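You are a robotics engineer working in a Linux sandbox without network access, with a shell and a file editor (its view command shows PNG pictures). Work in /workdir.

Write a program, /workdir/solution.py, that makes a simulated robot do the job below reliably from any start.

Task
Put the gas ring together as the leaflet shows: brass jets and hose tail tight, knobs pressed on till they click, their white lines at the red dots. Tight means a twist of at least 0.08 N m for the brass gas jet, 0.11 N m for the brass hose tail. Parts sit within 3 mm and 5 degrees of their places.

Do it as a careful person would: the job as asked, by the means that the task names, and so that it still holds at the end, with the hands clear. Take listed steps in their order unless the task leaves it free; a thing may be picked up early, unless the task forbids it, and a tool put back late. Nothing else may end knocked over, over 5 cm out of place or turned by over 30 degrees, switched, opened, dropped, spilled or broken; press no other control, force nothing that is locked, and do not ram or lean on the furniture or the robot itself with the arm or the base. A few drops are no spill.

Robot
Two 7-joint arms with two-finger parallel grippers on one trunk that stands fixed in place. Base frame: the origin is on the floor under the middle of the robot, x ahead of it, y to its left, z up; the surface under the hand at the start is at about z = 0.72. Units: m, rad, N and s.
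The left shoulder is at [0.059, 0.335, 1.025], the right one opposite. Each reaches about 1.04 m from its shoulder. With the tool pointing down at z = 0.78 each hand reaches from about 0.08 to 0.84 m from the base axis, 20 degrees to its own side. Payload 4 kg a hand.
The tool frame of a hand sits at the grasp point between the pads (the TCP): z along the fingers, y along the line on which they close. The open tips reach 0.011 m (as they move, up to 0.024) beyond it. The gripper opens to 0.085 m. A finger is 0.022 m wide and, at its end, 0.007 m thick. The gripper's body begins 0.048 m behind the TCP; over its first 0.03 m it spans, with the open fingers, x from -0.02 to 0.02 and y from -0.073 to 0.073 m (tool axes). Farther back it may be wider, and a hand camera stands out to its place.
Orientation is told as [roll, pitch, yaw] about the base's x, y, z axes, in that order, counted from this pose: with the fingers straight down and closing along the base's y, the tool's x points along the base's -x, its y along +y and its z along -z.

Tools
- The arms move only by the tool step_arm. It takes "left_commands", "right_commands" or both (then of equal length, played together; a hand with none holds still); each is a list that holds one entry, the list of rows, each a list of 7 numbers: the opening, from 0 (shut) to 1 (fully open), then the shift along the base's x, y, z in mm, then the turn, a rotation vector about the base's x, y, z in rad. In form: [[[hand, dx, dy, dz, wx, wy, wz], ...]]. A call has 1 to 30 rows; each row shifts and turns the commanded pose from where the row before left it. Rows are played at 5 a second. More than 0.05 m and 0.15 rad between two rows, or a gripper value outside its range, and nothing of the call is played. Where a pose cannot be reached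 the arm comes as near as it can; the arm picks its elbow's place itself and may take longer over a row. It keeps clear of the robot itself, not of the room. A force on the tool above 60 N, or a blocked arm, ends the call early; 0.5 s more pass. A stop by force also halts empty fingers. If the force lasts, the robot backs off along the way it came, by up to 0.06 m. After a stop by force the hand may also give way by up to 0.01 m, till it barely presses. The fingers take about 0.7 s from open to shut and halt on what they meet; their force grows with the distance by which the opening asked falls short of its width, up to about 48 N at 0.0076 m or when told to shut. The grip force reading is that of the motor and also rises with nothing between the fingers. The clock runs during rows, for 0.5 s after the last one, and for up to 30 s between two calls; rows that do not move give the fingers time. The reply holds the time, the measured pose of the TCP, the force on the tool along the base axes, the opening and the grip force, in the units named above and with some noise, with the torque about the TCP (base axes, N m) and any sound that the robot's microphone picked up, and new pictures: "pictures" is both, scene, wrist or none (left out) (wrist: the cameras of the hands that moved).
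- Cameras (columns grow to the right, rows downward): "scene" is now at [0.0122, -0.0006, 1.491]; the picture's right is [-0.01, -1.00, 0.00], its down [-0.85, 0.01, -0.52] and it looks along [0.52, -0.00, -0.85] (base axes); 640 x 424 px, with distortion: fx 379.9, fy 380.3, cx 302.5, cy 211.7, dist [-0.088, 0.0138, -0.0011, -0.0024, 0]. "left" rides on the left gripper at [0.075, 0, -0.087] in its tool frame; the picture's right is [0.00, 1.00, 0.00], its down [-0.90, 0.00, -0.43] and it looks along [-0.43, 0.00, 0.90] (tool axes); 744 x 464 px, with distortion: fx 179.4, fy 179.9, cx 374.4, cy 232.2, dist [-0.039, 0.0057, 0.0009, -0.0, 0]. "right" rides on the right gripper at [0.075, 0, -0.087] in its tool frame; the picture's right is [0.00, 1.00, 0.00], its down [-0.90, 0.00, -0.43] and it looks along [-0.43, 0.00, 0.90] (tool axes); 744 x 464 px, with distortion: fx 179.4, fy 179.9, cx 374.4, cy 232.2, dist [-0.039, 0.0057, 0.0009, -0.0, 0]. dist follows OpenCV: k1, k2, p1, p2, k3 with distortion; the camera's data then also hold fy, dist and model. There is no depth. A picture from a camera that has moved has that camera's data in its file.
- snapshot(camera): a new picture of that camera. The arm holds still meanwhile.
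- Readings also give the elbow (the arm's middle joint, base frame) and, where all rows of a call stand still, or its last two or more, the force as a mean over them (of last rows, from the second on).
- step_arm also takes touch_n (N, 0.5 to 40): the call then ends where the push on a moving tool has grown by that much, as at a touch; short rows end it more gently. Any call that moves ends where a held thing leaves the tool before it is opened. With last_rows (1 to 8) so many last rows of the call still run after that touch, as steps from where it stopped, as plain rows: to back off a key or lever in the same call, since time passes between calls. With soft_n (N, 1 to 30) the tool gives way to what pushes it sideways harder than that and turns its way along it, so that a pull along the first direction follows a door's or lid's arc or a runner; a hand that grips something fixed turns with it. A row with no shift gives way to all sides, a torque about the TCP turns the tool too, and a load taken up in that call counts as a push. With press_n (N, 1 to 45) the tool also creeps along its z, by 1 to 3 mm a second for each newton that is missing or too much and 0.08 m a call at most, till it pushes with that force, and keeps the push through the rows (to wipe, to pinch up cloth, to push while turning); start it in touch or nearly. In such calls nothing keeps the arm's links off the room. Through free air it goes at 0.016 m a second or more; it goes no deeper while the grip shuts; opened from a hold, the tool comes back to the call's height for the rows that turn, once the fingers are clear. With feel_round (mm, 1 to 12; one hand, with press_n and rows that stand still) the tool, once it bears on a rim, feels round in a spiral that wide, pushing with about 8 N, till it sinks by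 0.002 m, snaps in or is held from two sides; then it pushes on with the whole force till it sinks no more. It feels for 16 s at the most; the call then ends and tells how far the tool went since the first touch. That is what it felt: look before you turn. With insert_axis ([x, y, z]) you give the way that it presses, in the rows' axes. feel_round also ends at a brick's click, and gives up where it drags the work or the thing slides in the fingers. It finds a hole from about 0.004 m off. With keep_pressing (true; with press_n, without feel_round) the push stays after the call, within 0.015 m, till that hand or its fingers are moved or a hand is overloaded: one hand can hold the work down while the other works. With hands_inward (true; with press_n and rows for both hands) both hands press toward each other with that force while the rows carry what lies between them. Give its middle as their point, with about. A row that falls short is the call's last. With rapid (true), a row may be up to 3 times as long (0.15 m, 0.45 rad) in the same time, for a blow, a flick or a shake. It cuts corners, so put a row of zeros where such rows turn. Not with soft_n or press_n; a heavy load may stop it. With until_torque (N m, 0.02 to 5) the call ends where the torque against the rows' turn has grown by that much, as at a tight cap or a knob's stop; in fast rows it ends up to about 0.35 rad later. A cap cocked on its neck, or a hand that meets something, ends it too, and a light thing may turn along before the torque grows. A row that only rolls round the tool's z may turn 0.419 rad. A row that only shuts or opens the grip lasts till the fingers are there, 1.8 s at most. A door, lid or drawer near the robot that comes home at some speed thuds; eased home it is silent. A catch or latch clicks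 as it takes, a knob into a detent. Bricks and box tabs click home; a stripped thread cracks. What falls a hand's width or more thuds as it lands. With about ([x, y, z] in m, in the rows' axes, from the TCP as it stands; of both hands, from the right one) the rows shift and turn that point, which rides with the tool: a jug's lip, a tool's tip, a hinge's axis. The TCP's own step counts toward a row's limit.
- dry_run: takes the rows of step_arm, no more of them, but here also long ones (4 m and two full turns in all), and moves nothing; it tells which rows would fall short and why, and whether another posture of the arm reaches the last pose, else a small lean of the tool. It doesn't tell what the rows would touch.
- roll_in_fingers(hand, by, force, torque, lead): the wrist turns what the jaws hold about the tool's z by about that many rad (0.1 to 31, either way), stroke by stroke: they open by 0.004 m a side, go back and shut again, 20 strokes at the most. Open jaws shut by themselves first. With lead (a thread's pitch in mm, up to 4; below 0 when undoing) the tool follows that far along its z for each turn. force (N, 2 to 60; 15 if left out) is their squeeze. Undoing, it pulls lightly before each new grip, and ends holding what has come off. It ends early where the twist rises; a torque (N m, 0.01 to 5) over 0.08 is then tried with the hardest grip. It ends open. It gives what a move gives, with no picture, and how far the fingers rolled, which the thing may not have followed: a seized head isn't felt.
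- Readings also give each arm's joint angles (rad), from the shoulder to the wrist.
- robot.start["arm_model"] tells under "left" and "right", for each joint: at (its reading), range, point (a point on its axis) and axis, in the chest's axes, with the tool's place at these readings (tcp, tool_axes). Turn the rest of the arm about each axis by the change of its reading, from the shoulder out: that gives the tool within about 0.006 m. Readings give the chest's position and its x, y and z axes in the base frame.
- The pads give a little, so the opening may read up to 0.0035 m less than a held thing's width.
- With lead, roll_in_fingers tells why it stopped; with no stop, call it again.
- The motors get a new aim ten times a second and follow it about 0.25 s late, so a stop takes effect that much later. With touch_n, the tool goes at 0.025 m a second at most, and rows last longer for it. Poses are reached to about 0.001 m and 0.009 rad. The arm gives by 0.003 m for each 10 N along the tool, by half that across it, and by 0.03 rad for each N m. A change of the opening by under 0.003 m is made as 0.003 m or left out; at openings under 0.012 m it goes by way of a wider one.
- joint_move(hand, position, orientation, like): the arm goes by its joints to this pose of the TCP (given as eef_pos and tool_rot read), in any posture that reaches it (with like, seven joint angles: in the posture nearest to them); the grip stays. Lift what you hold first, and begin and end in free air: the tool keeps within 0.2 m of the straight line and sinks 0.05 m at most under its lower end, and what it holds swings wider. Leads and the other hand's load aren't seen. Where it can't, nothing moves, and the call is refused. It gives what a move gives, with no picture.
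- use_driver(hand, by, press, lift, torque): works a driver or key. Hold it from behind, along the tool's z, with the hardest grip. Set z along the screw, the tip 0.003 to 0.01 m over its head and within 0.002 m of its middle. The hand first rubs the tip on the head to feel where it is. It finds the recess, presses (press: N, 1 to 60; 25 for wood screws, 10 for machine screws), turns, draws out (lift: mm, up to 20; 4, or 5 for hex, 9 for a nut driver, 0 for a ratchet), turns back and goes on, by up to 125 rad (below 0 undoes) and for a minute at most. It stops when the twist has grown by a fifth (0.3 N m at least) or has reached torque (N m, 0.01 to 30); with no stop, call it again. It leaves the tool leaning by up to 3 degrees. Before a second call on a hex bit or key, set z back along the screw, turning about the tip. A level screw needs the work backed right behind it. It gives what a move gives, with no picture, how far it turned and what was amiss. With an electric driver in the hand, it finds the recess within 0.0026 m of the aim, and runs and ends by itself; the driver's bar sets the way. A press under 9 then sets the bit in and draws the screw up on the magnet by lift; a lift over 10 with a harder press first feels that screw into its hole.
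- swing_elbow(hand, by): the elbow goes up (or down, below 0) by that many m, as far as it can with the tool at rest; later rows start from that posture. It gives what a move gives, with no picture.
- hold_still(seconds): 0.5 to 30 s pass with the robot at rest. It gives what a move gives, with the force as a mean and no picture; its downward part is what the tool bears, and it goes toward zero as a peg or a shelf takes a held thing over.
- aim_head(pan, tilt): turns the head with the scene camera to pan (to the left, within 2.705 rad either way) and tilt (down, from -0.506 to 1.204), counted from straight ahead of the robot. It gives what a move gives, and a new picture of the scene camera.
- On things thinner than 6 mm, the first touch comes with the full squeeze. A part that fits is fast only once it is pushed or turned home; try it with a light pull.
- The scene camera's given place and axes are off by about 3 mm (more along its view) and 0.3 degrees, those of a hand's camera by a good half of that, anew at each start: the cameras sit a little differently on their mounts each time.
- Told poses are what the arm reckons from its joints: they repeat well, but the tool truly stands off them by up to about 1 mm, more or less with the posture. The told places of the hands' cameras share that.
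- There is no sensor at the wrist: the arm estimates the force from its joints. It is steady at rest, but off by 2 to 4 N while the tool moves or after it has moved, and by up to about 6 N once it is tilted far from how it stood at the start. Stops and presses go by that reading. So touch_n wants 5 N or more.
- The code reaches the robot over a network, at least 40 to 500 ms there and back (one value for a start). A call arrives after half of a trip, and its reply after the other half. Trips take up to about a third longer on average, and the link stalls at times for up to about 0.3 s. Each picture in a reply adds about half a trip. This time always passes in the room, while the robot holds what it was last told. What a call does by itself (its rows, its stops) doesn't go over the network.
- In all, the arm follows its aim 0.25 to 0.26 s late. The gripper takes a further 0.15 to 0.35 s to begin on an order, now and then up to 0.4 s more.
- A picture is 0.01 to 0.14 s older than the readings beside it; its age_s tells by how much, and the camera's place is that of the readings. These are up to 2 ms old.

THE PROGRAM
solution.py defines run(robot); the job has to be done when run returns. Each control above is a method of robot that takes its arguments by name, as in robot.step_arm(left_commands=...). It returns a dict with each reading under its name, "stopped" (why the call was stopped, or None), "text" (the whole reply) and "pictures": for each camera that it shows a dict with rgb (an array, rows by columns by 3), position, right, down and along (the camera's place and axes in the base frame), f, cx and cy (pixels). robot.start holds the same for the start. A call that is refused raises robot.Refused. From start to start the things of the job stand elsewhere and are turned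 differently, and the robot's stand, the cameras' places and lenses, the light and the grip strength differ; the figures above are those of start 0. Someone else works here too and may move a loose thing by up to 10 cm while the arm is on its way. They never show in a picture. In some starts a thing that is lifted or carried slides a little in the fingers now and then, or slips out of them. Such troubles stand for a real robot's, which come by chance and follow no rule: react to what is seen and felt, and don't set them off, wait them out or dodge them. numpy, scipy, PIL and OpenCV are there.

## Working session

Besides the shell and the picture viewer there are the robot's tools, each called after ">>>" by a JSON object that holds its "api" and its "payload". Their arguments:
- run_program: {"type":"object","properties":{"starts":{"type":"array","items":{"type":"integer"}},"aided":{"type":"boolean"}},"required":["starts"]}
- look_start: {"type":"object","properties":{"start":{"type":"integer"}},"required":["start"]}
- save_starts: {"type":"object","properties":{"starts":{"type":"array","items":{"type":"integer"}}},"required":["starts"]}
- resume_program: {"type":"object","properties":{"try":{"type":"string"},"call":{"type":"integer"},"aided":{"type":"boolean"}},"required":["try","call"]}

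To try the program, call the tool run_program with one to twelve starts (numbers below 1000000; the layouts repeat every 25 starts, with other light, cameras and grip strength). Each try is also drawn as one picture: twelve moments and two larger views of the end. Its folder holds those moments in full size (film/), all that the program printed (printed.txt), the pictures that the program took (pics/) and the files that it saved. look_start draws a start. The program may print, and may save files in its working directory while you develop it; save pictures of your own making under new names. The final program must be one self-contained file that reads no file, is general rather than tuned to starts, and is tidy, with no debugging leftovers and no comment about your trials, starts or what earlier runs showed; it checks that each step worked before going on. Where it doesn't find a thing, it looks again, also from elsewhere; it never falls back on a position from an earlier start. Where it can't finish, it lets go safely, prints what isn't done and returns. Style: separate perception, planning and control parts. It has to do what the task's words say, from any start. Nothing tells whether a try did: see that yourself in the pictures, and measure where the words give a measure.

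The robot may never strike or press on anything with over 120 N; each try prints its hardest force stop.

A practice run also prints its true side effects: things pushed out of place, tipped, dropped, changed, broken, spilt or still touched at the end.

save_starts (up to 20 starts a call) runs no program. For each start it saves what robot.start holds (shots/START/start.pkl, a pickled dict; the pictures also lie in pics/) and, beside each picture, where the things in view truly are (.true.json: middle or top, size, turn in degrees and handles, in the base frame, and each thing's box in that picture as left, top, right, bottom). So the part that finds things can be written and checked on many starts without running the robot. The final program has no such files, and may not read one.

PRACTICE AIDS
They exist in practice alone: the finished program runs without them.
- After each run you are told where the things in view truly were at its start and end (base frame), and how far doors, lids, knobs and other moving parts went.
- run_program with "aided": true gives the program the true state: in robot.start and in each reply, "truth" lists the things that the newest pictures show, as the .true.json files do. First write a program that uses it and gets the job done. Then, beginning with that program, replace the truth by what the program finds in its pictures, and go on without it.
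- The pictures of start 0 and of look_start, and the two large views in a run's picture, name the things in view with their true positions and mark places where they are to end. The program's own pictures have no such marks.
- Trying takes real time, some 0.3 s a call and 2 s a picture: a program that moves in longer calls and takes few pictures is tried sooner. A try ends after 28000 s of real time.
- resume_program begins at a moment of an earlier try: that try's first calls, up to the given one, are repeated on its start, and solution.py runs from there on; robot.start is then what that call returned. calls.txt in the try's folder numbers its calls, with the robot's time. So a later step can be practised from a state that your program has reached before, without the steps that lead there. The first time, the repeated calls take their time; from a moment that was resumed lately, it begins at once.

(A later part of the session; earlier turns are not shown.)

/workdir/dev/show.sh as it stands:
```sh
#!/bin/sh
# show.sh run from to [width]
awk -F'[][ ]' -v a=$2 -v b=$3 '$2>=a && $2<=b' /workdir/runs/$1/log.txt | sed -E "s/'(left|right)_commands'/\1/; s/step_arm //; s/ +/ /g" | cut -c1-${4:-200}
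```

```bash
cd /workdir; ls runs/013_start2 | head; grep -h '^\[[0-9]* [0-9]*\] s[ct]r[eo]' runs/013_start*/log.txt | cut -c1-330; ls runs/013_start1/film | head -3; head -c 1500 runs/013_start1/printed.txt
```

```text
calls.txt
film
film.png
log.pkl
log.txt
pics
printed.txt
solution.py
[70 188] stroke ('left', 28, 90)
[124 313] screw True [  2 -10  -3  14   3  -5  -5 -13  -1 -18  -3  47  42]
[141 340] stroke ('left', 0, 180)
[175 453] screw True [ 2  0 -2  2  1  8 17 18]
[193 484] stroke ('right', 10, 90)
[247 608] screw True [ 3  6 -7 -3 -1  1  3 -5 -1 12 -4 15 17]
[75 190] stroke ('left', 28, 90)
[129 313] screw True [ 0 -4 11 -3 11 10  5 13  0  3  1 60 43]
[150 358] stroke ('left', 0, 180)
[180 458] screw True [-3 -5 13 -7 10 25 52]
[197 487] stroke ('right', 10, 90)
[259 627] screw True [ -2  -1 -11  -8  -3   6 -12  -2   6   0   2  11  -1  15  29]
[62 196] stroke ('left', 28, 90)
[136 383] screw True [ 20   9  -4   7  -2  -1   5   8 -14   1   4  21  12  15  13  -3  29  26]
[153 416] stroke ('left', 0, 180)
[196 570] screw False [-12   0   3  -1  -2  15 -12   4  -2  -8]
[200 576] stroke ('left', 0, 180)
[243 727] screw False [ 2 -5  0 -5 -3 14  2 -2  1 -4]
[247 733] stroke ('left', 0, 180)
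[290 888] screw False [ -4 -11   2  28   0  -1  -7 -10  -6   2]
[294 894] stroke ('left', 0, 180)
[337 1044] screw False [-4  8  8 -1  3 -2 -6  2  3  0]
[341 1050] stroke ('left', 0, 180)
[384 1203] screw False [-1  1 -6  7  1 10 -4  2  2  7]
[388 1209] stroke ('left', 0, 180)
[431 1360] screw False [ -6  -4   5   4   7  13   1 -10  20  -8]
[435 1367] stroke ('left', 0, 180)
[478 1518] screw False [-10   4   0  -9  -1   1  -5   4   1  -4]
[482 1524] stroke ('left', 0, 180)
[525 1675] screw False [ -1  -1   8   0 -16   0  15   2  -4 -10]
[529 1682] stroke ('left', 0, 180)
[572 1833] screw False [-1  2 20 -2 -2  1 -2 -4  0  1]
[576 1839] stroke ('left', 0, 180)
[619 1989] screw False [-2  4  3 -4  4 11  9 -3  2  2]
[623 1995] stroke ('left', 0, 180)
[666 2146] screw False [-6  2 -1 -1 -4 -6  3  4 -1  0]
[670 2152] stroke ('left', 0, 180)
[713 2303] screw False [  4  -2  -1   2   4   0 -17  -1  12   2]
[717 2309] stroke ('left', 0, 180)
[760 2459] screw False [-15   4   4  -1  11   1  -2  -8 -10   1]
[48 152] stroke ('left', 28, 90)
[131 369] screw False [ 2 -1 -3  0  2  2  3  2  5  3  5 13  0  1  6 11  1  4 -6 -9]
[135 376] stroke ('left', 28, 90)
[218 586] screw False [ -1   6  -2   4   8   9  14   4   3   5 -10  -7   6   9 -13   1  -5   7  -5  -8]
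[222 592] stroke ('left', 28, 90)
[305 802] screw False [-10  -5  12   6   2   4   0   4  -1   8 -16   5   7   4   1   4  14  10   0   3]
[309 809] stroke ('left', 28, 90)
[392 1017] screw False [  1   2  -6  -4   4   2  10   4  -4  15   4  -4  -3  19 -12   5   1  11 -12   7]
[396 1023] stroke ('left', 28, 90)
[479 1231] screw False [-4 11  1  2  0  5 12 14 -2 10  4 -2 -9 -1 -7 -7 -2 10 -2 -1]
[483 1238] stroke ('left', 28, 90)
[566 1447] screw False [  8  12   1   1   4   4 -13  -2  -4   8   4   2  -4   8  -4   2  14   9  -5  -8]
[570 1453] stroke ('left', 28, 90)
[653 1661] screw False [ 13  -7  14   4  -3   0  -1   6   3   1  -4   1   1   4  -4 -11   7   4  -4   9]
[657 1668] stroke ('left', 28, 90)
[711 1802] screw True [  2  -2  -7  10  22   5  14   3   0  -7 -17  14  17]
[728 1834] stroke ('left', 0, 180)
[758 1939] screw True [ 1  1  1  9 -1 12 10]
[777 1986] stroke ('right', 10, 90)
[860 2197] screw False [-10  -1   2  -1  -7   1  -8   0 -10   1  -5  10   7  15   1  14   7  14   7   7]
[880 2234] stroke ('right', 10, 120)
[902 2295] screw True [ 9 18  8 22 24]
[70 208] stroke ('left', 28, 90)
[153 417] screw False [  0   4   0  -8   1  -3   6 -10 -15  11 -20   0  13  11  14   3  14   1   1  -2]
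[157 424] stroke ('left', 28, 90)
[191 507] screw True [ 9 13 18 -1 11 -8 17 21]
[208 538] stroke ('left', 0, 180)
[238 644] screw True [ 5  2 -1  1  1 33 31]
[256 678] stroke ('right', 10, 90)
[310 813] screw True [11 -1 -6 -3 10  6  1  1 -4  4 -2 18 16]
[76 217] stroke ('right', 28, 90)
[130 352] screw True [13  3  9  3  1  2  3  2  0  0  4 47 55]
[148 387] stroke ('left', 19, 120)
[190 500] screw True [  6  -2 -14  -9  -3  -7  19  -7  17  11]
[208 534] stroke ('right', 0, 180)
[238 636] screw True [21 -5 -6 12  8 11 13]
00_0s.png
01_39s.png
02_61s.png
[287 683] dots True [[], [None]]
[299 703] dots True [[], [None]]
[310 730] deliver False off [ 0.2 -0.6 -4.6]
[315 741] EXC in travel Hindered('the arm fell short')
[322 760] EXC in travel Hindered('stopped in row 20 (left hand): the arm was blocked (hand on the other arm); the commanded pose is now the measured one')
[326 770] EXC in travel Hindered('the arm fell short')
[333 786] EXC in travel Hindered('stopped in row 20 (left hand): the arm was blocked (hand on the other arm); the commanded pose is now the measured one')
[337 795] EXC in travel Hindered('the arm fell short')
[344 811] EXC in travel Hindered('stopped in row 20 (left hand): the arm was blocked (hand on the other arm); the commanded pose is now the measured one')
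[348 821] EXC in travel Hindered('the arm fell short')
[355 836] EXC in travel Hindered('stopped in row 20 (left hand): the arm was blocked (hand on the other arm); the commanded pose is now the measured one')
[359 845] EXC in travel Hindered('the arm fell short')
[366 860] EXC in travel Hindered('the arm fell short')
[373 877] EXC in travel Hindered('the arm fell short')
[380 895] EXC in travel Hindered('the arm fell short')
[388 915] EXC in travel Hindered('stopped in row 20 (left hand): the arm was blocked (hand on the other arm); the commanded pose is now the measured one')
[392 923] EXC in travel Hindered('the arm fell short')
Stopped, because the right drip ring can't be fitted: the arm fell short. Not fitted: right drip ring, left burner thro
```

```bash
cd /workdir; grep -v '^\[[0-9]* [0-9]*\]     ' runs/013_start1/log.txt | cut -c1-200
```

```text
[8 23] calibrate (array([-1.7,  0.5,  1.4, -0.1,  1.3,  0.4]), array([692.8,  42.6, 772.1]), np.float64(-0.22))
[15 45] calibrate (array([ 0. ,  0.2, -1.1, -0.1,  0.2, -0. ]), array([693.1,  43.3, 772.3]), np.float64(-0.1))
[34 86] take_stock
[34 86] find_parts 15 of 15
[34 86]    pan support [759.8 465.2 761.6] tilt 6 yaw -1 score 0.68 TRUE err [-0.2  0.2  0.6] tilt 6 
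[34 86]    pan support [ 722.9 -318.2  763.3] tilt 0 yaw 45 score 0.66 TRUE err [-0.1  0.8  0.3] tilt
[34 86]    drip ring [ 550.9 -346.5  737.8] tilt 0 yaw -0 score 0.62 TRUE err [-0.1  0.5  0.8] tilt 0
[34 86]    drip ring [561.2 465.9 737.8] tilt 0 yaw -0 score 0.62 TRUE err [0.2 0.9 0.8] tilt 0 z [0.
[34 86]    large flame crown [ 675.1 -196.1  736.3] tilt 0 yaw 1 score 0.65 TRUE err [0.1 0.9 0.3] ti
[34 86]    large burner cap [555.  306.  737.8] tilt 0 yaw -1 score 0.63 TRUE err [0.  1.  0.8] tilt 
[34 86]    burner throat [847.  315.2 739.3] tilt 0 yaw 0 score 0.68 TRUE err [-0.   0.2  0.3] tilt 0
[34 86]    burner throat [ 845.  -187.6  739.3] tilt 0 yaw -7 score 0.66 TRUE err [0.  0.4 0.3] tilt 
[34 86]    small flame crown [675.1 283.6 736.3] tilt 0 yaw -5 score 0.63 TRUE err [0.1 0.6 0.3] tilt
[34 86]    small burner cap [ 574.  -231.5  737.8] tilt 0 yaw 0 score 0.57 TRUE err [-0.   0.5  0.8] 
[34 86]    hose tail [560.2  76.4 738.9] tilt 106 yaw -2 score 0.66 TRUE err [ 0.2  0.4 -0.1] tilt 10
[34 86]    knob [ 543.2 -131.1  740.3] tilt 0 yaw 61 score 0.70 TRUE err [0.2 0.9 0.3] tilt 0 z [0.73
[34 86]    knob [532.1 209.8 740.3] tilt 0 yaw -147 score 0.70 TRUE err [0.1 0.8 0.3] tilt 0 z [0.73,
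[34 86]    gas jet [518.2 134.6 739.3] tilt 0 yaw -3 score 0.78 TRUE err [0.2 0.6 0.3] tilt 0 z [0.73
[34 86]    gas jet [553.1   1.7 739.3] tilt 0 yaw -2 score 0.69 TRUE err [0.1 0.7 0.3] tilt 0 z [0.73
[34 86] ===== hose tail
[36 115] dots False [[array([0.8, 0.1]), array([0., 0.])], [array([-0.1, -0.2])]]
[36 115] inspect True [32, 33] hose tail [560.5  76.3 739.2] tilt 106 yaw -1 score 0.67 TRUE err [0.5 0.3 0.2] tilt 106 z [0.723, 0.754]
[36 115] sits_on hose tail False [-230.    33.1  -36.1]
[36 115] plan hose tail ('right', 0, 14, (array([637.8,  43.9, 786.3]), 106))
[37 119] confirm view 34 hose tail [560.4  76.2 739. ] tilt 106 yaw -0 score 0.65 TRUE err [0.4 0.2 0. ] tilt 106 z [0.723, 0.754] moved [-0.  -0.1 -0.2]
[43 132] deliver True off [ 0.8  0.5 -0.7]
[47 138] dots False [[array([0.6, 0.3]), array([0.1, 0. ])], [array([0.4, 0.2])]]
[47 138] inspect True [35, 36] hose tail [621.1  44.6 781. ] tilt 104 yaw -2 score 0.69 TRUE err [ 0.1  0.6 -0. ] tilt 105 z [0.763, 0.798]
[47 138] sits_on hose tail False [-134.5    1.1    5.1]
[47 138] plan hose tail ('right', 51, 53, (array([620.5,  43.9, 776.8]), 0))
[48 144] confirm view 37 hose tail [621.1  44.5 780.9] tilt 104 yaw -2 score 0.69 TRUE err [ 0.1  0.5 -0.1] tilt 105 z [0.763, 0.798] moved [-0.  -0.1 -0.1]
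[54 158] deliver True off [ 0.5  0.6 -1.6]
[58 165] dots False [[array([0.3, 0.2]), array([0.3, 0.2])], [array([0.2, 0.2]), array([0.2, 0. ])]]
[58 165] inspect True [38, 39] hose tail [620.7  46.  790.3] tilt 0 yaw 151 score 0.71 TRUE err [0.7 0.  0.3] tilt 0 z [0.772, 0.808]
[58 165] sits_on hose tail False [-152.4    2.6   -8. ]
[58 165] plan hose tail ('left', 19, 19, 'seat')
[60 172] confirm view 40 hose tail [620.9  46.1 790.3] tilt 0 yaw 149 score 0.68 TRUE err [0.9 0.1 0.3] tilt 0 z [0.772, 0.808] moved [0.2 0.1 0. ]
[66 182] deliver True off [ 0.4 -0.3  0.1]
[70 188] dots False [[], [array([0.3, 0.4])]]
[70 188] inspect True [41, 42] hose tail [773.2  43.5 798.3] tilt 0 yaw 120 score 0.71 TRUE err [0.2 0.5 0.3] tilt 0 z [0.78, 0.816]
[70 188] sits_on hose tail True [0.1 0.3 0. ]
[70 188] stroke ('left', 28, 90)
[124 313] screw True [  2 -10  -3  14   3  -5  -5 -13  -1 -18  -3  47  42]
[128 319] dots False [[], [array([ 0.2, -0.1])]]
[128 319] inspect True [43, 44] hose tail [773.5  43.1 795.3] tilt 0 yaw 119 score 0.63 TRUE err [0.5 0.1 1.3] tilt 0 z [0.776, 0.812]
[128 319] sits_on hose tail True [0.4 0.  0. ]
[128 319] ===== left gas jet
[128 319] sits_on left gas jet False [-199.1   -6.   -59. ]
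[128 319] plan gas jet ('left', 0, 0, 'seat')
[129 321] confirm view 45 gas jet [518.6 134.6 739.3] tilt 0 yaw -3 score 0.64 TRUE err [0.6 0.6 0.3] tilt 0 z [0.73, 0.748] moved [0.4 0.1 0. ]
[137 335] deliver True off [ 0.1 -0.2  0. ]
[141 340] dots False [[], [array([ 0.1, -0.1])]]
[141 340] inspect True [46, 47] gas jet [717.3 140.4 798.3] tilt 0 yaw -1 score 0.63 TRUE err [0.3 0.4 0.3] tilt 0 z [0.789, 0.807]
[141 340] sits_on left gas jet True [-0.   0.2  0. ]
[141 340] stroke ('left', 0, 180)
[175 453] screw True [ 2  0 -2  2  1  8 17 18]
[179 459] dots False [[array([-0.4,  0.3]), array([-0.2,  0. ])], []]
[179 459] inspect True [48, 49] gas jet [717.  140.4 795.3] tilt 0 yaw -1 score 0.71 TRUE err [0.  0.4 0.3] tilt 0 z [0.786, 0.804]
[179 459] sits_on left gas jet True [-0.3  0.2  0. ]
[179 459] ===== right gas jet
[179 459] sits_on right gas jet False [-163.9   55.1  -59. ]
[179 459] plan gas jet ('right', 10, 10, 'seat')
[181 465] confirm view 50 gas jet [553.5   1.6 739.3] tilt 0 yaw -3 score 0.61 TRUE err [0.5 0.6 0.3] tilt 0 z [0.73, 0.748] moved [ 0.3 -0.   0. ]
[189 479] deliver True off [ 0.4 -0.1  0.2]
[193 484] dots False [[array([ 0.4, -0.1])], [array([ 0.4, -0.1])]]
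[193 484] inspect True [51, 52] gas jet [717.5 -53.7 798.3] tilt 0 yaw 30 score 0.59 TRUE err [0.5 0.3 0.3] tilt 0 z [0.789, 0.807]
[193 484] sits_on right gas jet True [0.5 0.1 0. ]
[193 484] stroke ('right', 10, 90)
[247 608] screw True [ 3  6 -7 -3 -1  1  3 -5 -1 12 -4 15 17]
[251 613] dots False [[], []]
[251 613] inspect True [53, 54] gas jet [717.3 -53.8 795.3] tilt 0 yaw 23 score 0.73 TRUE err [0.3 0.2 0.3] tilt 0 z [0.786, 0.804]
[251 613] sits_on right gas jet True [0.4 0.  0. ]
[251 613] ===== left knob
[251 613] sits_on left knob False [117.7  86.3 -46. ]
[251 613] plan knob ('left', 0, 0, 'seat')
[253 622] confirm view 55 knob [532.4 209.6 740.3] tilt 0 yaw -148 score 0.52 TRUE err [0.4 0.6 0.3] tilt 0 z [0.73, 0.75] spinerr -1 moved [ 0.2 -0.2  0. ]
[261 638] deliver True off [-0.  -0.3  0.1]
[265 644] dots False [[array([-0.2, -0. ])], [array([-0.2, -0.2]), array([-0.1, -0.3])]]
[265 644] inspect True [56, 57] knob [618.3  92.  786.3] tilt 0 yaw 91 score 0.56 TRUE err [ 0.3 -0.   0.3] tilt 0 z [0.776, 0.796] spinerr -1
[265 644] sits_on left knob True [ 0.1 -0.1  0. ]
[269 651] KEYS {'heard': 'snap'}
[269 651] press True
[273 656] dots False [[], [array([ 0. , -0.2]), array([-0. , -0.2])]]
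[273 656] inspect True [58, 59] knob [618.2  91.5 786.3] tilt 0 yaw 91 score 0.53 TRUE err [0.2 0.5 1.3] tilt 0 z [0.775, 0.795] spinerr -1
[273 656] sits_on left knob True [-0.4 -0.   0. ]
[273 656] ===== right knob
[273 656] sits_on right knob False [-126.2   74.6  -46. ]
[273 656] plan knob ('right', 0, 0, 'seat')
[275 662] confirm view 60 knob [ 543.3 -131.5  740.3] tilt 0 yaw 61 score 0.51 TRUE err [0.3 0.5 0.3] tilt 0 z [0.73, 0.75] spinerr 1 moved [ 0.1 -0.4  0. ]
[283 677] deliver True off [0.6 0.2 0.1]
[287 683] dots True [[], [None]]
[290 688] STOVE now [693.2  43.2 772.3] -0.13681582652403054
[290 688] inspect True [61, 62] knob [618.3  -4.9 786.3] tilt 0 yaw 89 score 0.51 TRUE err [0.3 0.1 0.3] tilt 0 z [0.776, 0.796] spinerr -0
[290 688] sits_on right knob True [ 0.2 -0.2 -0. ]
[295 698] press True
[299 703] dots True [[], [None]]
[302 710] STOVE now [693.5  43.4 772.3] -0.15774518061719012
[302 710] inspect True [66, 67] knob [618.   -5.  784.8] tilt 2 yaw 89 score 0.48 TRUE err [ 0.   1.  -0.2] tilt 0 z [0.775, 0.795] spinerr 0
[302 710] sits_on right knob True [-0.1  0.6 -1.4]
[302 710] ===== left drip ring
[302 710] sits_on left drip ring False [-157.5  325.2  -42. ]
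[302 710] plan drip ring ('left', 38, 38, 'seat')
[304 718] confirm view 71 drip ring [561.1 465.9 737.8] tilt 0 yaw -0 score 0.53 TRUE err [0.1 0.9 0.8] tilt 0 z [0.73, 0.745] moved [-0.1 -0.   0. ]
[310 730] deliver False off [ 0.2 -0.6 -4.6]
[314 737] dots False [[array([-0.5, -0. ])], [array([-0.2, -0.2])]]
[314 737] inspect True [72, 73] drip ring [717.7 140.1 779.7] tilt 0 yaw -45 score 0.55 TRUE err [-0.3  0.1  0.7] tilt 0 z [0.772, 0.787]
[314 737] sits_on left drip ring True [-0.  -0.1 -0.1]
[314 737] ===== right drip ring
[314 737] sits_on right drip ring False [-165.5 -293.2  -42. ]
[314 737] plan drip ring ('left', 38, 38, 'seat')
[315 741] EXC in travel Hindered('the arm fell short')
[315 741] EXC in carry Hindered('the arm fell short')
[320 753] dots False [[], []]
[320 753] inspect True [74, 75] drip ring [ 551.4 -346.5  737.8] tilt 0 yaw -0 score 0.63 TRUE err [0.4 0.5 0.8] tilt 0 z [0.73, 0.745]
[320 753] sits_on right drip ring False [-165.  -293.3  -42. ]
[320 753] plan drip ring ('left', 38, 38, 'seat')
[322 760] EXC in travel Hindered('stopped in row 20 (left hand): the arm was blocked (hand on the other arm); the commanded pose is now the measured one')
[322 760] EXC in carry Hindered('stopped in row 20 (left hand): the arm was blocked (hand on the other arm); the commanded pose is now the measured one')
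[326 770] EXC in travel Hindered('the arm fell short')
[326 770] EXC in inspect Hindered('the arm fell short')
[331 779] dots False [[], []]
[331 779] inspect True [76, 77] drip ring [ 551.4 -346.8  737.8] tilt 0 yaw -0 score 0.65 TRUE err [0.4 0.2 0.8] tilt 0 z [0.73, 0.745]
[331 779] sits_on right drip ring False [-165.  -293.5  -42. ]
[331 779] plan drip ring ('left', 38, 38, 'seat')
[333 786] EXC in travel Hindered('stopped in row 20 (left hand): the arm was blocked (hand on the other arm); the commanded pose is now the measured one')
[333 786] EXC in carry Hindered('stopped in row 20 (left hand): the arm was blocked (hand on the other arm); the commanded pose is now the measured one')
[337 795] EXC in travel Hindered('the arm fell short')
[337 795] EXC in inspect Hindered('the arm fell short')
[342 803] dots False [[], []]
[342 803] inspect True [78, 79] drip ring [ 551.3 -346.7  737.8] tilt 0 yaw 0 score 0.65 TRUE err [0.3 0.3 0.8] tilt 0 z [0.73, 0.745]
[342 803] sits_on right drip ring False [-165.1 -293.4  -42. ]
[342 803] plan drip ring ('left', 38, 38, 'seat')
[344 811] EXC in travel Hindered('stopped in row 20 (left hand): the arm was blocked (hand on the other arm); the commanded pose is now the measured one')
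[344 811] EXC in carry Hindered('stopped in row 20 (left hand): the arm was blocked (hand on the other arm); the commanded pose is now the measured one')
[348 821] EXC in travel Hindered('the arm fell short')
[348 821] EXC in inspect Hindered('the arm fell short')
[353 829] dots False [[], []]
[353 829] inspect True [80, 81] drip ring [ 551.5 -346.6  737.8] tilt 0 yaw 0 score 0.64 TRUE err [0.5 0.4 0.8] tilt 0 z [0.73, 0.745]
[353 829] sits_on right drip ring False [-165.  -293.3  -42. ]
[353 829] plan drip ring ('left', 38, 38, 'seat')
[355 836] EXC in travel Hindered('stopped in row 20 (left hand): the arm was blocked (hand on the other arm); the commanded pose is now the measured one')
[355 836] EXC in carry Hindered('stopped in row 20 (left hand): the arm was blocked (hand on the other arm); the commanded pose is now the measured one')
[359 845] EXC in travel Hindered('the arm fell short')
[359 845] EXC in inspect Hindered('the arm fell short')
[364 853] dots False [[], []]
[364 853] inspect True [82, 83] drip ring [ 551.4 -346.6  737.8] tilt 0 yaw 1 score 0.64 TRUE err [0.4 0.4 0.8] tilt 0 z [0.73, 0.745]
[364 853] sits_on right drip ring False [-165.  -293.4  -42. ]
[364 853] plan drip ring ('left', 38, 38, 'seat')
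[366 860] EXC in travel Hindered('the arm fell short')
[366 860] EXC in carry Hindered('the arm fell short')
[371 870] dots False [[], []]
[371 870] inspect True [84, 85] drip ring [ 551.6 -346.6  737.8] tilt 0 yaw 0 score 0.65 TRUE err [0.6 0.4 0.8] tilt 0 z [0.73, 0.745]
[371 870] sits_on right drip ring False [-164.9 -293.4  -42. ]
[371 870] plan drip ring ('left', 38, 38, 'seat')
[373 877] EXC in travel Hindered('the arm fell short')
[373 877] EXC in carry Hindered('the arm fell short')
[378 888] dots False [[], []]
[378 888] inspect True [86, 87] drip ring [ 551.4 -346.4  737.8] tilt 0 yaw 1 score 0.62 TRUE err [0.4 0.6 0.8] tilt 0 z [0.73, 0.745]
[378 888] sits_on right drip ring False [-165.  -293.2  -42. ]
[378 888] plan drip ring ('left', 38, 38, 'seat')
[380 895] EXC in travel Hindered('the arm fell short')
[380 895] EXC in carry Hindered('the arm fell short')
[386 907] dots False [[], []]
[386 907] inspect True [88, 89] drip ring [ 551.5 -346.6  737.8] tilt 0 yaw 1 score 0.64 TRUE err [0.5 0.4 0.8] tilt 0 z [0.73, 0.745]
[386 907] sits_on right drip ring False [-164.9 -293.4  -42. ]
[386 907] plan drip ring ('left', 38, 38, 'seat')
[388 915] EXC in travel Hindered('stopped in row 20 (left hand): the arm was blocked (hand on the other arm); the commanded pose is now the measured one')
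[388 915] EXC in carry Hindered('stopped in row 20 (left hand): the arm was blocked (hand on the other arm); the commanded pose is now the measured one')
[392 923] EXC in travel Hindered('the arm fell short')
[392 923] EXC in inspect Hindered('the arm fell short')
[395 926] EXC in fit_part Unfinished("the right drip ring can't be fitted: the arm fell short")
[395 926] end; cpu 37 rss 466
```

```bash
cd /workdir; dev/show.sh 013_start19 48 76 230 | sed -E 's/ q \[.*\]//'; echo; dev/show.sh 013_start1 100 124 230 | sed -E 's/ q \[.*\]//'
```

```text
[48 165] {right: 7, 'pictures': 'wrist'} [691.9 41.1 856.1] [-0.092, -0.185, 1.061] F [-0.8, 0.1, 0.0] T [0.1, -0.2, -0.04] o 0.0309 0.0 
[48 165] dots False [[array([ 0.1, -1. ])], [array([ 0.4, -0.2]), array([-0. , -0.2])]]
[48 165] inspect True [35, 36] hose tail [619. 43.9 790.4] tilt 0 yaw -150 score 0.71 TRUE err [-0. -0.1 0.4] tilt 0 z [0.772, 0.808]
[48 165] sits_on hose tail False [-154.1 0.8 -8. ]
[48 165] plan hose tail ('left', 19, 19, 'seat')
[49 172] {right: 25} [ 399.3 -319. 978. ] [-0.005, 0.007, -1.743] F [0.2, 0.8, 2.4] T [-0.01, 0.02, 0.04] o 0.0309 0.0 
[50 175] {left: 15, 'pictures': 'wrist'} [598.2 38.4 857.7] [0.002, 0.334, -2.885] F [-1.1, -0.7, -0.1] T [0.2, 0.18, -0.05] o 0.0347 0.1 
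[50 175] confirm view 37 hose tail [618.8 44.3 790.4] tilt 0 yaw -151 score 0.67 TRUE err [-0.2 0.3 0.4] tilt 0 z [0.772, 0.808] moved [-0.2 0.4 0. ]
[51 178] {left: 6, 'touch_n': 9} [615.3 43. 810.5] [-0.002, 0.325, -2.887] F [-1.6, -0.4, 1.5] T [0.13, -0.02, -0.16] o 0.0347 0.0 
[52 180] {left: 3, 'touch_n': 8} [617.3 44.4 800.1] [0.002, 0.333, -2.896] F [-0.9, -1.2, 0.8] T [0.0, 0.0, -0.12] o 0.0347 0.0 
[53 181] {left: 1} [617.2 44.3 800.4] [0.002, 0.333, -2.894] F [-0.9, -0.9, 0.9] T [-0.02, 0.0, -0.13] o 0.0218 41.1 
[54 183] {left: 5} [771.5 43.8 832.9] [0.009, 0.33, 2.888] F [-1.8, -0.3, -1.3] T [-0.01, -0.14, -0.05] o 0.0218 41.3 
[55 185] {left: 2, 'touch_n': 8} [771.8 43.2 816.2] [-0.007, 0.339, 2.875] F [-0.3, 0.2, 0.5] T [0.03, 0.17, 0.05] o 0.0218 40.8 
[56 186] {left: 6, 'touch_n': 5} [771.6 43.8 808.3] [-0.003, 0.329, 2.877] F [-0.7, -0.6, 0.8] T [0.14, -0.14, 0.07] o 0.0218 40.7 !stopped in row 5 (left hand): the force on the to
[57 188] {left: 2, 'touch_n': 5} [771.6 43.9 808.2] [0.0, 0.332, 2.885] F [-1.1, -0.6, 1.5] T [0.07, -0.15, 0.04] o 0.0218 40.7 !stopped in row 2 (left hand): the force on the t
[58 190] {left: 2, 'touch_n': 5} [771.6 43.9 808.2] [0.0, 0.331, 2.876] F [-0.8, -0.4, 1.6] T [0.03, -0.06, 0.04] o 0.0218 40.5 !stopped in row 2 (left hand): the force on the too
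[58 190] deliver True off [-0.1 0.3 -0.2]
[59 191] {left: 1} [771.5 43.9 808.1] [0.0, 0.331, 2.876] F [-1.1, -0.4, 1.4] T [0.02, -0.05, 0.03] o 0.0316 0.1 
[60 192] {left: 2} [752.7 48.7 863.6] [0.0, 0.331, 2.876] F [0.5, -0.6, -1.7] T [0.03, 0.07, 0.03] o 0.0316 0.1 
[61 194] {left: 5, 'pictures': 'wrist'} [704.4 -9.1 842.8] [0.021, 0.161, 2.882] F [0.1, -1.1, -0.6] T [0.16, 0.11, -0.13] o 0.0316 0.0 
[62 196] {left: 6, 'pictures': 'wrist'} [744. 124.8 842.7] [0.01, 0.106, 2.878] F [0.2, -0.8, -1.6] T [0.13, 0.1, -0.13] o 0.0316 0.0 
[62 196] dots False [[], [array([-0.1, 0.2])]]
[62 196] inspect True [38, 39] hose tail [773.1 43.5 798.4] tilt 0 yaw 180 score 0.72 TRUE err [0.1 0.5 0.4] tilt 0 z [0.78, 0.816]
[62 196] sits_on hose tail True [-0. 0.2 0. ]
[62 196] stroke ('left', 28, 90)
[63 199] {left: 9} [742.8 25.2 855.2] [-0.003, 0.483, -2.625] F [-1.6, -0.5, 0.2] T [-0.25, -0.12, -0.3] o 0.0357 0.0 
[64 202] {left: 5, 'touch_n': 9} [764.1 38.7 811.2] [0.0, 0.487, -2.615] F [-0.7, -1.0, 0.5] T [-0.07, 0.13, -0.16] o 0.0357 0.0 
[65 204] {left: 3, 'touch_n': 8} [766.8 39.6 802.4] [0.002, 0.494, -2.614] F [-0.9, -0.6, -0.2] T [0.03, -0.02, -0.1] o 0.0357 0.0 
[66 205] {left: 1} [766.8 40. 803.1] [0.002, 0.494, -2.614] F [-1.1, 0.7, 0.7] T [0.0, 0.03, -0.18] o 0.0218 40.8 
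[67 209] {left: 15} [769.5 49.6 802.7] [-0.002, 0.496, 2.094] F [-1.5, 1.0, 3.1] T [0.15, -0.02, 0.22] o 0.0211 41.0 
[68 211] {left: 1} [769.9 49. 800.9] [-0.002, 0.496, 2.094] F [-1.4, -0.5, 0.1] T [0.17, 0.01, 0.02] o 0.0313 0.0 
[69 214] {left: 12} [767. 40.7 802. ] [0.005, 0.483, -2.611] F [-1.3, -1.1, -0.6] T [-0.19, -0.19, -0.12] o 0.0313 0.1 
[70 215] {left: 1} [767.3 40.3 801.9] [0.005, 0.484, -2.614] F [-0.6, -1.8, 0.3] T [-0.12, -0.18, -0.16] o 0.0211 40.2 
[71 219] {left: 15} [769.9 48.9 801.5] [0.002, 0.487, 2.098] F [-2.3, 0.8, 2.5] T [0.22, -0.1, -0.06] o 0.0211 41.2 
[72 220] {left: 1} [770.1 48.1 799.7] [0.002, 0.487, 2.098] F [-1.3, 0.7, 0.1] T [-0.03, -0.17, -0.14] o 0.0313 0.1 
[73 224] {left: 12} [767.2 40.2 802.5] [-0.002, 0.489, -2.62] F [-1.5, -1.0, 0.3] T [0.04, -0.03, 0.03] o 0.0313 0.0 
[74 226] {left: 1} [767.3 40. 802.2] [0.0, 0.489, -2.622] F [-1.4, -1.5, 0.9] T [-0.09, -0.2, -0.04] o 0.0211 41.1 
[75 229] {left: 15} [769.6 49.1 801.8] [-0.002, 0.49, 2.096] F [-1.3, -1.0, 2.7] T [0.1, -0.07, 0.07] o 0.0211 41.2 
[76 231] {left: 1} [770.2 49.6 800.6] [0.0, 0.489, 2.094] F [-1.3, 0.5, -0.1] T [-0.07, -0.02, 0.11] o 0.0313 0.0 

[100 257] {left: 1} [769.9 48.7 799.8] [-0.005, 0.489, 2.091] F [0.3, -1.8, 2.3] T [0.24, -0.04, 0.11] o 0.0309 0.1 
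[101 260] {left: 12} [767.5 39.3 800.3] [0.005, 0.485, -2.608] F [1.6, -1.6, 1.2] T [-0.04, 0.15, 0.26] o 0.0309 0.0 
[102 261] {left: 1} [767. 39.4 799.8] [0.004, 0.485, -2.609] F [-2.4, 1.7, 0.7] T [-0.19, -0.08, 0.15] o 0.0218 49.5 
[103 264] {left: 15} [769.8 49.2 799.5] [0.002, 0.487, 2.098] F [-2.2, 3.5, 2.7] T [-0.12, 0.17, -0.13] o 0.0218 48.6 
[104 267] {left: 1} [769.9 49.2 799.7] [0.002, 0.487, 2.1] F [-0.7, -1.3, 1.8] T [0.06, -0.09, -0.01] o 0.0309 0.2 
[105 270] {left: 12} [767. 39. 800.5] [0.005, 0.491, -2.618] F [0.9, 0.8, 4.2] T [-0.45, 0.33, 0.03] o 0.0309 0.1 
[106 271] {left: 1} [766.5 39.4 800.4] [0.002, 0.49, -2.619] F [-1.8, 3.7, 2.0] T [-0.49, 0.04, -0.03] o 0.0218 48.8 
[107 274] {left: 15} [769.3 49.7 800.3] [0.003, 0.489, 2.094] F [-5.9, 3.5, 4.3] T [-0.01, -0.19, 0.02] o 0.0218 49.1 
[108 276] {left: 1} [769.3 49.7 800.5] [0.004, 0.491, 2.094] F [-1.0, -0.1, 1.2] T [0.0, -0.21, 0.05] o 0.0309 0.0 
[109 279] {left: 12} [768. 39.4 800.8] [-0.002, 0.489, -2.618] F [1.1, 0.4, 1.3] T [-0.27, 0.16, 0.14] o 0.0309 0.0 
[110 281] {left: 1} [767.6 39.8 800.6] [-0.002, 0.489, -2.619] F [-1.4, -1.2, 2.4] T [0.02, 0.05, 0.21] o 0.0218 48.6 
[111 284] {left: 15} [770.1 48.7 800. ] [-0.002, 0.492, 2.093] F [-1.6, 1.7, 4.5] T [0.14, 0.2, 0.03] o 0.0218 48.8 
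[112 285] {left: 1} [770.2 48. 798.1] [-0.002, 0.492, 2.093] F [0.0, -2.4, 4.3] T [0.35, 0.08, 0.21] o 0.0309 0.5 
[113 288] {left: 12} [767.5 40.4 801.2] [0.002, 0.48, -2.62] F [0.1, 0.4, 2.5] T [-0.31, 0.04, 0.05] o 0.0309 0.2 
[114 290] {left: 1} [767.7 40. 802.8] [0.004, 0.48, -2.621] F [2.9, -0.3, 3.4] T [-0.26, 0.43, 0.21] o 0.0218 49.0 
[115 293] {left: 15} [770.1 48.8 802.2] [-0.002, 0.491, 2.093] F [0.2, -0.3, 6.7] T [0.25, 0.24, -0.06] o 0.0218 48.8 
[116 295] {left: 1} [770. 48.8 802.1] [-0.002, 0.49, 2.091] F [1.0, -1.9, 3.0] T [0.23, 0.08, -0.03] o 0.0309 0.2 
[117 298] {left: 12} [766.8 39.9 799.7] [0.0, 0.481, -2.615] F [0.3, 1.1, 1.9] T [-0.33, 0.08, 0.09] o 0.0309 0.1 
[118 299] {left: 1} [767. 39.5 800. ] [0.0, 0.483, -2.616] F [0.1, -0.7, 2.1] T [-0.16, 0.0, 0.13] o 0.0218 48.8 
[119 303] {left: 15} [769.9 48.8 799.4] [0.007, 0.487, 2.11] F [1.3, -1.5, 6.1] T [0.29, 0.25, 0.46] o 0.0211 49.4 
[120 304] {left: 1} [769.6 48.3 798.1] [0.002, 0.48, 2.091] F [0.4, -0.3, 3.5] T [0.13, 0.16, -0.01] o 0.0309 0.0 
[121 307] {left: 12} [767.2 40.6 801.8] [-0.004, 0.492, -2.617] F [2.6, -0.2, 1.0] T [-0.26, 0.28, 0.23] o 0.0309 0.0 
[122 308] {left: 1} [768. 40.2 801.8] [-0.002, 0.492, -2.618] F [2.6, -0.9, 2.9] T [-0.53, 0.21, 0.15] o 0.0211 49.0 
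[123 312] {left: 15} [769.9 48.8 800.9] [0.005, 0.492, 2.114] F [0.4, 0.2, 5.8] T [-0.1, 0.18, 0.39] o 0.0211 49.1 
[124 313] {left: 1} [770. 48.9 798.9] [0.005, 0.492, 2.096] F [1.4, -1.6, 2.4] T [0.21, 0.31, -0.03] o 0.0309 0.1 
[124 313] screw True [ 2 -10 -3 14 3 -5 -5 -13 -1 -18 -3 47 42]
```

```bash
cd /workdir; dev/show.sh 013_start2 153 200 230 | sed -E 's/ q \[.*\]//'; dev/show.sh 013_start1 302 323 330 | sed -E 's/ q \[[^]]*\]//'
```

```text
[153 419] {left: 1} [769.4 47.8 801.2] [0.005, 0.485, 2.098] F [1.6, -1.2, -0.5] T [0.11, -0.02, -0.17] o 0.0307 0.1 
[154 423] {left: 12} [766.7 39.5 802.4] [-0.005, 0.489, -2.627] F [1.6, -0.2, -0.8] T [0.02, 0.22, -0.05] o 0.0307 0.0 
[155 424] {left: 1} [767.4 38.3 802.2] [-0.006, 0.489, -2.63] F [3.2, -1.3, -1.0] T [-0.03, 0.23, -0.15] o 0.0211 41.3 
[156 428] {left: 15} [769.4 50.6 801.5] [-0.004, 0.494, 2.086] F [2.8, 1.5, 2.6] T [-0.23, 0.15, -0.09] o 0.0211 41.6 
[157 430] {left: 1} [768.4 49.3 799.3] [-0.004, 0.494, 2.084] F [1.3, 1.8, -0.8] T [-0.34, 0.17, -0.18] o 0.0307 0.1 
[158 433] {left: 12} [767.6 38. 802.5] [-0.002, 0.485, -2.618] F [1.5, 0.0, -1.5] T [-0.04, 0.14, 0.02] o 0.0307 0.1 
[159 435] {left: 1} [767.8 38.7 802.9] [-0.004, 0.485, -2.62] F [2.2, 0.3, -0.4] T [-0.14, 0.24, 0.02] o 0.0211 41.9 
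[160 438] {left: 15} [770.4 48.7 802. ] [-0.005, 0.492, 2.089] F [1.3, 2.3, 2.3] T [0.03, -0.17, -0.03] o 0.0211 41.6 
[161 441] {left: 1} [770.3 48.7 801.8] [-0.005, 0.492, 2.084] F [0.8, -0.4, -0.3] T [-0.04, 0.01, -0.13] o 0.0307 0.0 
[162 444] {left: 12} [766.5 36.8 801.9] [0.005, 0.48, -2.613] F [2.6, -0.2, 0.0] T [-0.01, 0.27, 0.18] o 0.0311 0.2 
[163 446] {left: 1} [766.3 37.9 800.8] [0.005, 0.48, -2.611] F [3.0, 0.2, -0.2] T [-0.1, 0.24, 0.18] o 0.0211 41.4 
[164 449] {left: 15} [769.8 50. 800.2] [0.004, 0.484, 2.098] F [2.3, 1.9, 3.0] T [0.25, 0.03, 0.02] o 0.0211 42.2 
[165 451] {left: 1} [768.5 49. 798.3] [0.004, 0.483, 2.104] F [1.6, -0.1, 0.1] T [-0.11, 0.11, -0.13] o 0.0307 0.0 
[166 454] {left: 12} [767.4 39.3 802.8] [0.0, 0.487, -2.618] F [2.8, -0.4, 0.8] T [0.07, 0.52, 0.04] o 0.0307 0.1 
[167 456] {left: 1} [767.7 38.8 802.7] [0.002, 0.487, -2.622] F [3.8, -1.6, 0.5] T [0.02, 0.5, -0.02] o 0.0211 41.7 
[168 460] {left: 15} [770. 49.4 801.9] [-0.007, 0.49, 2.089] F [2.0, 1.3, 3.4] T [-0.01, 0.14, -0.05] o 0.0211 41.9 
[169 461] {left: 1} [769.8 48.3 800.6] [0.003, 0.485, 2.094] F [0.8, 0.8, 1.5] T [-0.05, 0.21, -0.1] o 0.0311 0.1 
[170 464] {left: 12} [767. 39.3 801.6] [0.0, 0.49, -2.621] F [2.0, -0.8, -0.2] T [0.11, 0.19, 0.11] o 0.0311 0.1 
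[171 466] {left: 1} [767.2 38.2 802.2] [0.001, 0.492, -2.625] F [3.2, -1.6, -0.1] T [0.06, 0.23, 0.08] o 0.0211 41.8 
[172 470] {left: 15} [769.5 50.1 801.4] [-0.007, 0.498, 2.087] F [1.6, 0.4, 3.2] T [0.21, -0.18, -0.04] o 0.0211 42.0 
[173 471] {left: 1} [768.9 49. 799.5] [0.003, 0.494, 2.091] F [-0.1, -0.9, -0.1] T [0.04, -0.26, -0.09] o 0.0311 0.0 
[174 474] {left: 12} [767.1 38.4 802.7] [-0.005, 0.489, -2.618] F [1.7, 0.8, -1.2] T [-0.19, 0.31, 0.06] o 0.0311 0.2 
[175 476] {left: 1} [767.1 38.1 802.4] [-0.007, 0.489, -2.621] F [3.2, -1.8, -0.6] T [-0.15, 0.38, 0.06] o 0.0211 41.8 
[176 480] {left: 15} [769.4 50.3 801.8] [-0.01, 0.489, 2.089] F [1.7, 0.3, 2.7] T [-0.11, 0.01, -0.08] o 0.0211 41.8 
[177 481] {left: 1} [768.8 49.3 799.7] [-0.002, 0.484, 2.094] F [1.4, -0.4, -0.9] T [-0.12, 0.12, -0.14] o 0.0311 0.0 
[178 485] {left: 12} [766.9 38.6 803.1] [-0.003, 0.492, -2.622] F [1.5, -0.8, -2.1] T [0.05, 0.2, 0.09] o 0.0311 0.1 
[179 486] {left: 1} [767.1 38.1 803.1] [-0.003, 0.494, -2.625] F [3.1, -1.4, -1.5] T [-0.03, 0.32, 0.1] o 0.0211 41.8 
[180 490] {left: 15} [769.7 50. 802.1] [-0.009, 0.497, 2.086] F [3.3, 0.6, 1.4] T [-0.2, -0.03, -0.07] o 0.0211 41.9 
[181 491] {left: 1} [768.7 49.7 799.8] [0.0, 0.494, 2.089] F [0.7, 0.6, -1.0] T [-0.21, -0.1, 0.01] o 0.0311 0.1 
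[182 494] {left: 12} [768.1 38.5 803.7] [0.002, 0.483, -2.614] F [1.7, -0.7, -0.5] T [0.17, 0.28, 0.1] o 0.0311 0.1 
[183 496] {left: 1} [767.7 38.5 803.2] [0.002, 0.483, -2.618] F [1.5, -0.2, -0.5] T [0.13, 0.27, 0.08] o 0.0211 41.9 
[184 500] {left: 15} [770.1 48.8 802.1] [-0.009, 0.489, 2.086] F [4.1, 1.4, 1.3] T [0.11, 0.18, -0.11] o 0.0211 41.9 
[185 502] {left: 1} [769.2 47.7 800.2] [0.0, 0.485, 2.089] F [1.5, -0.9, -0.5] T [0.05, 0.03, -0.07] o 0.0311 0.1 
[186 505] {left: 12} [767.7 39.4 803.6] [-0.003, 0.487, -2.616] F [1.1, 1.3, 0.3] T [-0.19, 0.18, -0.01] o 0.0311 0.1 
[187 506] {left: 1} [768.1 38.9 803.1] [-0.002, 0.487, -2.618] F [2.6, -1.1, 0.2] T [-0.14, 0.14, -0.05] o 0.0211 41.8 
[188 510] {left: 15} [770. 49.5 802.1] [-0.009, 0.492, 2.093] F [2.7, 0.3, 2.2] T [-0.03, 0.13, -0.01] o 0.0211 41.7 
[189 512] {left: 1} [769.3 47.5 799.9] [0.002, 0.489, 2.096] F [-0.3, -0.1, 0.0] T [-0.15, -0.06, -0.09] o 0.0311 0.1 
[190 515] {left: 12} [767.6 38.1 803.8] [0.0, 0.49, -2.613] F [2.2, 0.0, -0.8] T [-0.04, 0.41, -0.01] o 0.0311 0.0 
[191 516] {left: 1} [767.4 38.5 803.4] [0.0, 0.49, -2.62] F [4.0, -1.1, 0.0] T [-0.17, 0.34, -0.03] o 0.0211 41.7 
[192 520] {left: 15} [769.5 50.2 802.3] [-0.011, 0.494, 2.087] F [1.7, 1.5, 2.7] T [-0.01, -0.22, -0.09] o 0.0211 42.0 
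[193 522] {left: 1} [768.7 48.9 800.4] [-0.002, 0.489, 2.093] F [1.1, -0.4, -0.1] T [-0.11, 0.07, -0.19] o 0.0311 0.0 
[194 525] {left: 12} [767.6 38.9 803.4] [-0.005, 0.491, -2.623] F [3.0, 0.7, -0.3] T [-0.17, 0.35, -0.09] o 0.0311 0.1 
[195 526] {left: 1} [767.6 38.4 803.1] [-0.005, 0.49, -2.622] F [2.3, -0.2, -0.4] T [-0.19, 0.15, -0.13] o 0.0211 42.3 
[196 530] {left: 15} [769.6 50. 801.8] [-0.009, 0.492, 2.086] F [1.6, 2.0, 3.5] T [-0.1, -0.16, -0.22] o 0.0211 42.2 
[197 532] {left: 1} [768.9 49.1 800.2] [0.0, 0.489, 2.091] F [0.7, -0.6, 1.2] T [0.02, 0.0, -0.11] o 0.0311 0.0 
[198 535] {left: 12} [767.2 39. 802.5] [0.002, 0.49, -2.615] F [3.1, -0.1, 0.4] T [0.07, 0.45, 0.01] o 0.0311 0.1 
[199 536] {left: 1} [767.5 38.5 802.6] [-0.002, 0.483, -2.62] F [3.2, -1.6, 1.5] T [0.14, 0.41, 0.08] o 0.0211 42.1 
[200 540] {left: 15} [769.7 50.1 801.7] [-0.003, 0.494, 2.091] F [3.4, 2.9, 1.7] T [-0.41, -0.05, -0.11] o 0.0211 42.0 
[302 710] {right: 8, 'pictures': 'wrist'} [536.9 86.7 822.5] [-0.004, 0.002, -2.354] F [-2.2, -1.2, -1.2] T [0.09, -0.26, -0.02] o 0.0 38.4 
[302 710] STOVE now [693.5 43.4 772.3] -0.15774518061719012
[302 710] inspect True [66, 67] knob [618. -5. 784.8] tilt 2 yaw 89 score 0.48 TRUE err [ 0. 1. -0.2] tilt 0 z [0.775, 0.795] spinerr 0
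[302 710] sits_on right knob True [-0.1 0.6 -1.4]
[302 710] ===== left drip ring
[302 710] sits_on left drip ring False [-157.5 325.2 -42. ]
[302 710] plan drip ring ('left', 38, 38, 'seat')
[303 714] {right: 12} [ 401.2 -318.3 979.2] [0.002, -0.005, -1.749] F [-1.6, 0.6, -1.5] T [-0.3, -0.22, 0.08] o 0.0 39.4 
[304 718] {left: 15, 'pictures': 'wrist'} [587.5 372.1 807.5] [-0.661, -0.003, -2.881] F [0.0, -0.5, 1.6] T [-0.2, 0.03, 0.02] o 0.0167 0.1 
[304 718] confirm view 71 drip ring [561.1 465.9 737.8] tilt 0 yaw -0 score 0.53 TRUE err [0.1 0.9 0.8] tilt 0 z [0.73, 0.745] moved [-0.1 -0. 0. ]
[305 720] {left: 5, 'touch_n': 9} [577.8 401.8 768.2] [-0.663, -0.003, -2.881] F [-0.7, 0.5, 1.2] T [-0.2, -0.16, 0.06] o 0.0167 0.2 
[306 722] {left: 3, 'touch_n': 8} [576.3 407.8 761.2] [-0.661, 0.005, -2.883] F [-2.1, 1.5, 1.1] T [-0.24, -0.3, -0.01] o 0.0167 0.0 
[307 723] {left: 1} [576.6 407.6 761.7] [-0.662, 0.007, -2.883] F [-1.4, 1.4, 1.4] T [-0.2, -0.33, -0.02] o 0.0044 44.9 
[308 726] {left: 13} [687.5 88. 855.2] [-0.662, 0.007, 2.609] F [-1.1, 0.5, 0.6] T [-0.44, -0.17, 0.14] o 0.0044 45.4 
[309 728] {left: 5, 'touch_n': 8} [686.9 88.4 810.5] [-0.668, 0.003, 2.611] F [-0.8, 0.5, 1.4] T [-0.48, -0.13, 0.21] o 0.0044 44.7 
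[310 730] {left: 6, 'touch_n': 5} [687.5 87.3 799.1] [-0.658, 0.004, 2.611] F [-1.0, -0.8, 3.5] T [-0.45, -0.14, 0.15] o 0.0 39.1 !stopped in row 6 (left hand): the held thing left the tool; the commanded pose is now the measured one ['stopped in row 6 (left hand): the held th
[310 730] deliver False off [ 0.2 -0.6 -4.6]
[311 731] {left: 1} [688.1 88. 802.1] [-0.66, 0.005, 2.611] F [0.6, 1.8, 5.5] T [-0.55, 0.02, 0.09] o 0.0075 0.0 
[312 732] {left: 2} [668.5 55.6 846.2] [-0.658, 0.002, 2.611] F [-0.2, -0.2, 3.4] T [-0.53, -0.01, 0.12] o 0.0082 0.0 
[313 735] {left: 9, 'pictures': 'wrist'} [643.8 101.9 840.9] [-0.002, -0.002, 2.615] F [0.5, -0.6, 2.7] T [-0.02, 0.08, 0.08] o 0.0082 0.0 
[314 737] {left: 8, 'pictures': 'wrist'} [714.8 223.2 834.1] [-0.002, -0.002, 2.615] F [0.0, -0.4, 2.2] T [0.08, 0.07, 0.23] o 0.0082 0.0 
[314 737] dots False [[array([-0.5, -0. ])], [array([-0.2, -0.2])]]
[314 737] inspect True [72, 73] drip ring [717.7 140.1 779.7] tilt 0 yaw -45 score 0.55 TRUE err [-0.3 0.1 0.7] tilt 0 z [0.772, 0.787]
[314 737] sits_on left drip ring True [-0. -0.1 -0.1]
[314 737] ===== right drip ring
[314 737] sits_on right drip ring False [-165.5 -293.2 -42. ]
[314 737] plan drip ring ('left', 38, 38, 'seat')
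[315 741] {left: 20, 'pictures': 'wrist'} [ 486.6 -276.8 843.6] [-0.6, 0.108, 1.347] F [15.6, 21.6, 1.6] T [-2.74, 2.07, -1.32] o 0.0167 0.1 ['left hand out of reach, approached as far as the arm can: row 17 (row 17: the arm would meet the other arm; short by 0.032 m and 0.07 rad)
[315 741] EXC in travel Hindered('the arm fell short')
[315 741] EXC in carry Hindered('the arm fell short')
[316 742] {left: 1} [ 486.5 -276.9 843.8] [-0.6, 0.112, 1.345] F [15.2, 20.7, 1.5] T [-2.6, 2.0, -1.26] o 0.0167 0.1 
[317 744] {left: 2} [ 462.2 -255. 854.9] [-0.546, 0.05, 1.421] F [1.8, -1.2, 0.1] T [0.01, 0.04, 0.3] o 0.0167 0.2 !stopped in row 2 (left hand): the arm was blocked (hand on the other arm); the commanded pose is now the measured one ['stopped in row 2 (left hand): the arm was b
[318 748] {left: 16} [400.6 362.5 980. ] [-0.012, 0.0, 1.737] F [-0.7, -2.2, 3.5] T [0.2, -0.04, 0.17] o 0.0167 0.0 
[319 750] {right: 8, 'pictures': 'wrist'} [ 461.9 -385.1 790.9] [-0.019, 0.003, -1.746] F [-0.6, -0.6, -0.8] T [0.01, 0.02, -0.05] o 0.0 39.0 
[320 753] {right: 7, 'pictures': 'wrist'} [ 611.7 -403.7 789. ] [-0.003, 0.005, -1.747] F [0.3, 0.0, -1.2] T [-0.2, 0.17, -0.03] o 0.0 38.9 
[320 753] dots False [[], []]
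[320 753] inspect True [74, 75] drip ring [ 551.4 -346.5 737.8] tilt 0 yaw -0 score 0.63 TRUE err [0.4 0.5 0.8] tilt 0 z [0.73, 0.745]
[320 753] sits_on right drip ring False [-165. -293.3 -42. ]
[320 753] plan drip ring ('left', 38, 38, 'seat')
[321 755] {right: 9} [ 399.5 -319.4 979.3] [0.002, 0.0, -1.745] F [0.3, -1.3, -1.7] T [0.14, 0.12, -0.02] o 0.0 39.2 
[322 760] {left: 20, 'pictures': 'wrist'} [ 483.3 -299. 828.5] [-0.75, 0.084, 1.295] F [-1.3, 0.0, -1.1] T [-0.28, -0.2, 0.28] o 0.0167 0.2 !stopped in row 20 (left hand): the arm was blocked (hand on the other arm); the commanded pose is now the measured one ['stopped in row 20
[322 760] EXC in travel Hindered('stopped in row 20 (left hand): the arm was blocked (hand on the other arm); the commanded pose is now the measured one')
[322 760] EXC in carry Hindered('stopped in row 20 (left hand): the arm was blocked (hand on the other arm); the commanded pose is now the measured one')
[323 762] {left: 1} [ 487.8 -294.3 834.8] [-0.74, 0.049, 1.333] F [1.1, 0.7, 3.9] T [-0.23, 0.27, 0.06] o 0.0167 0.1 
```

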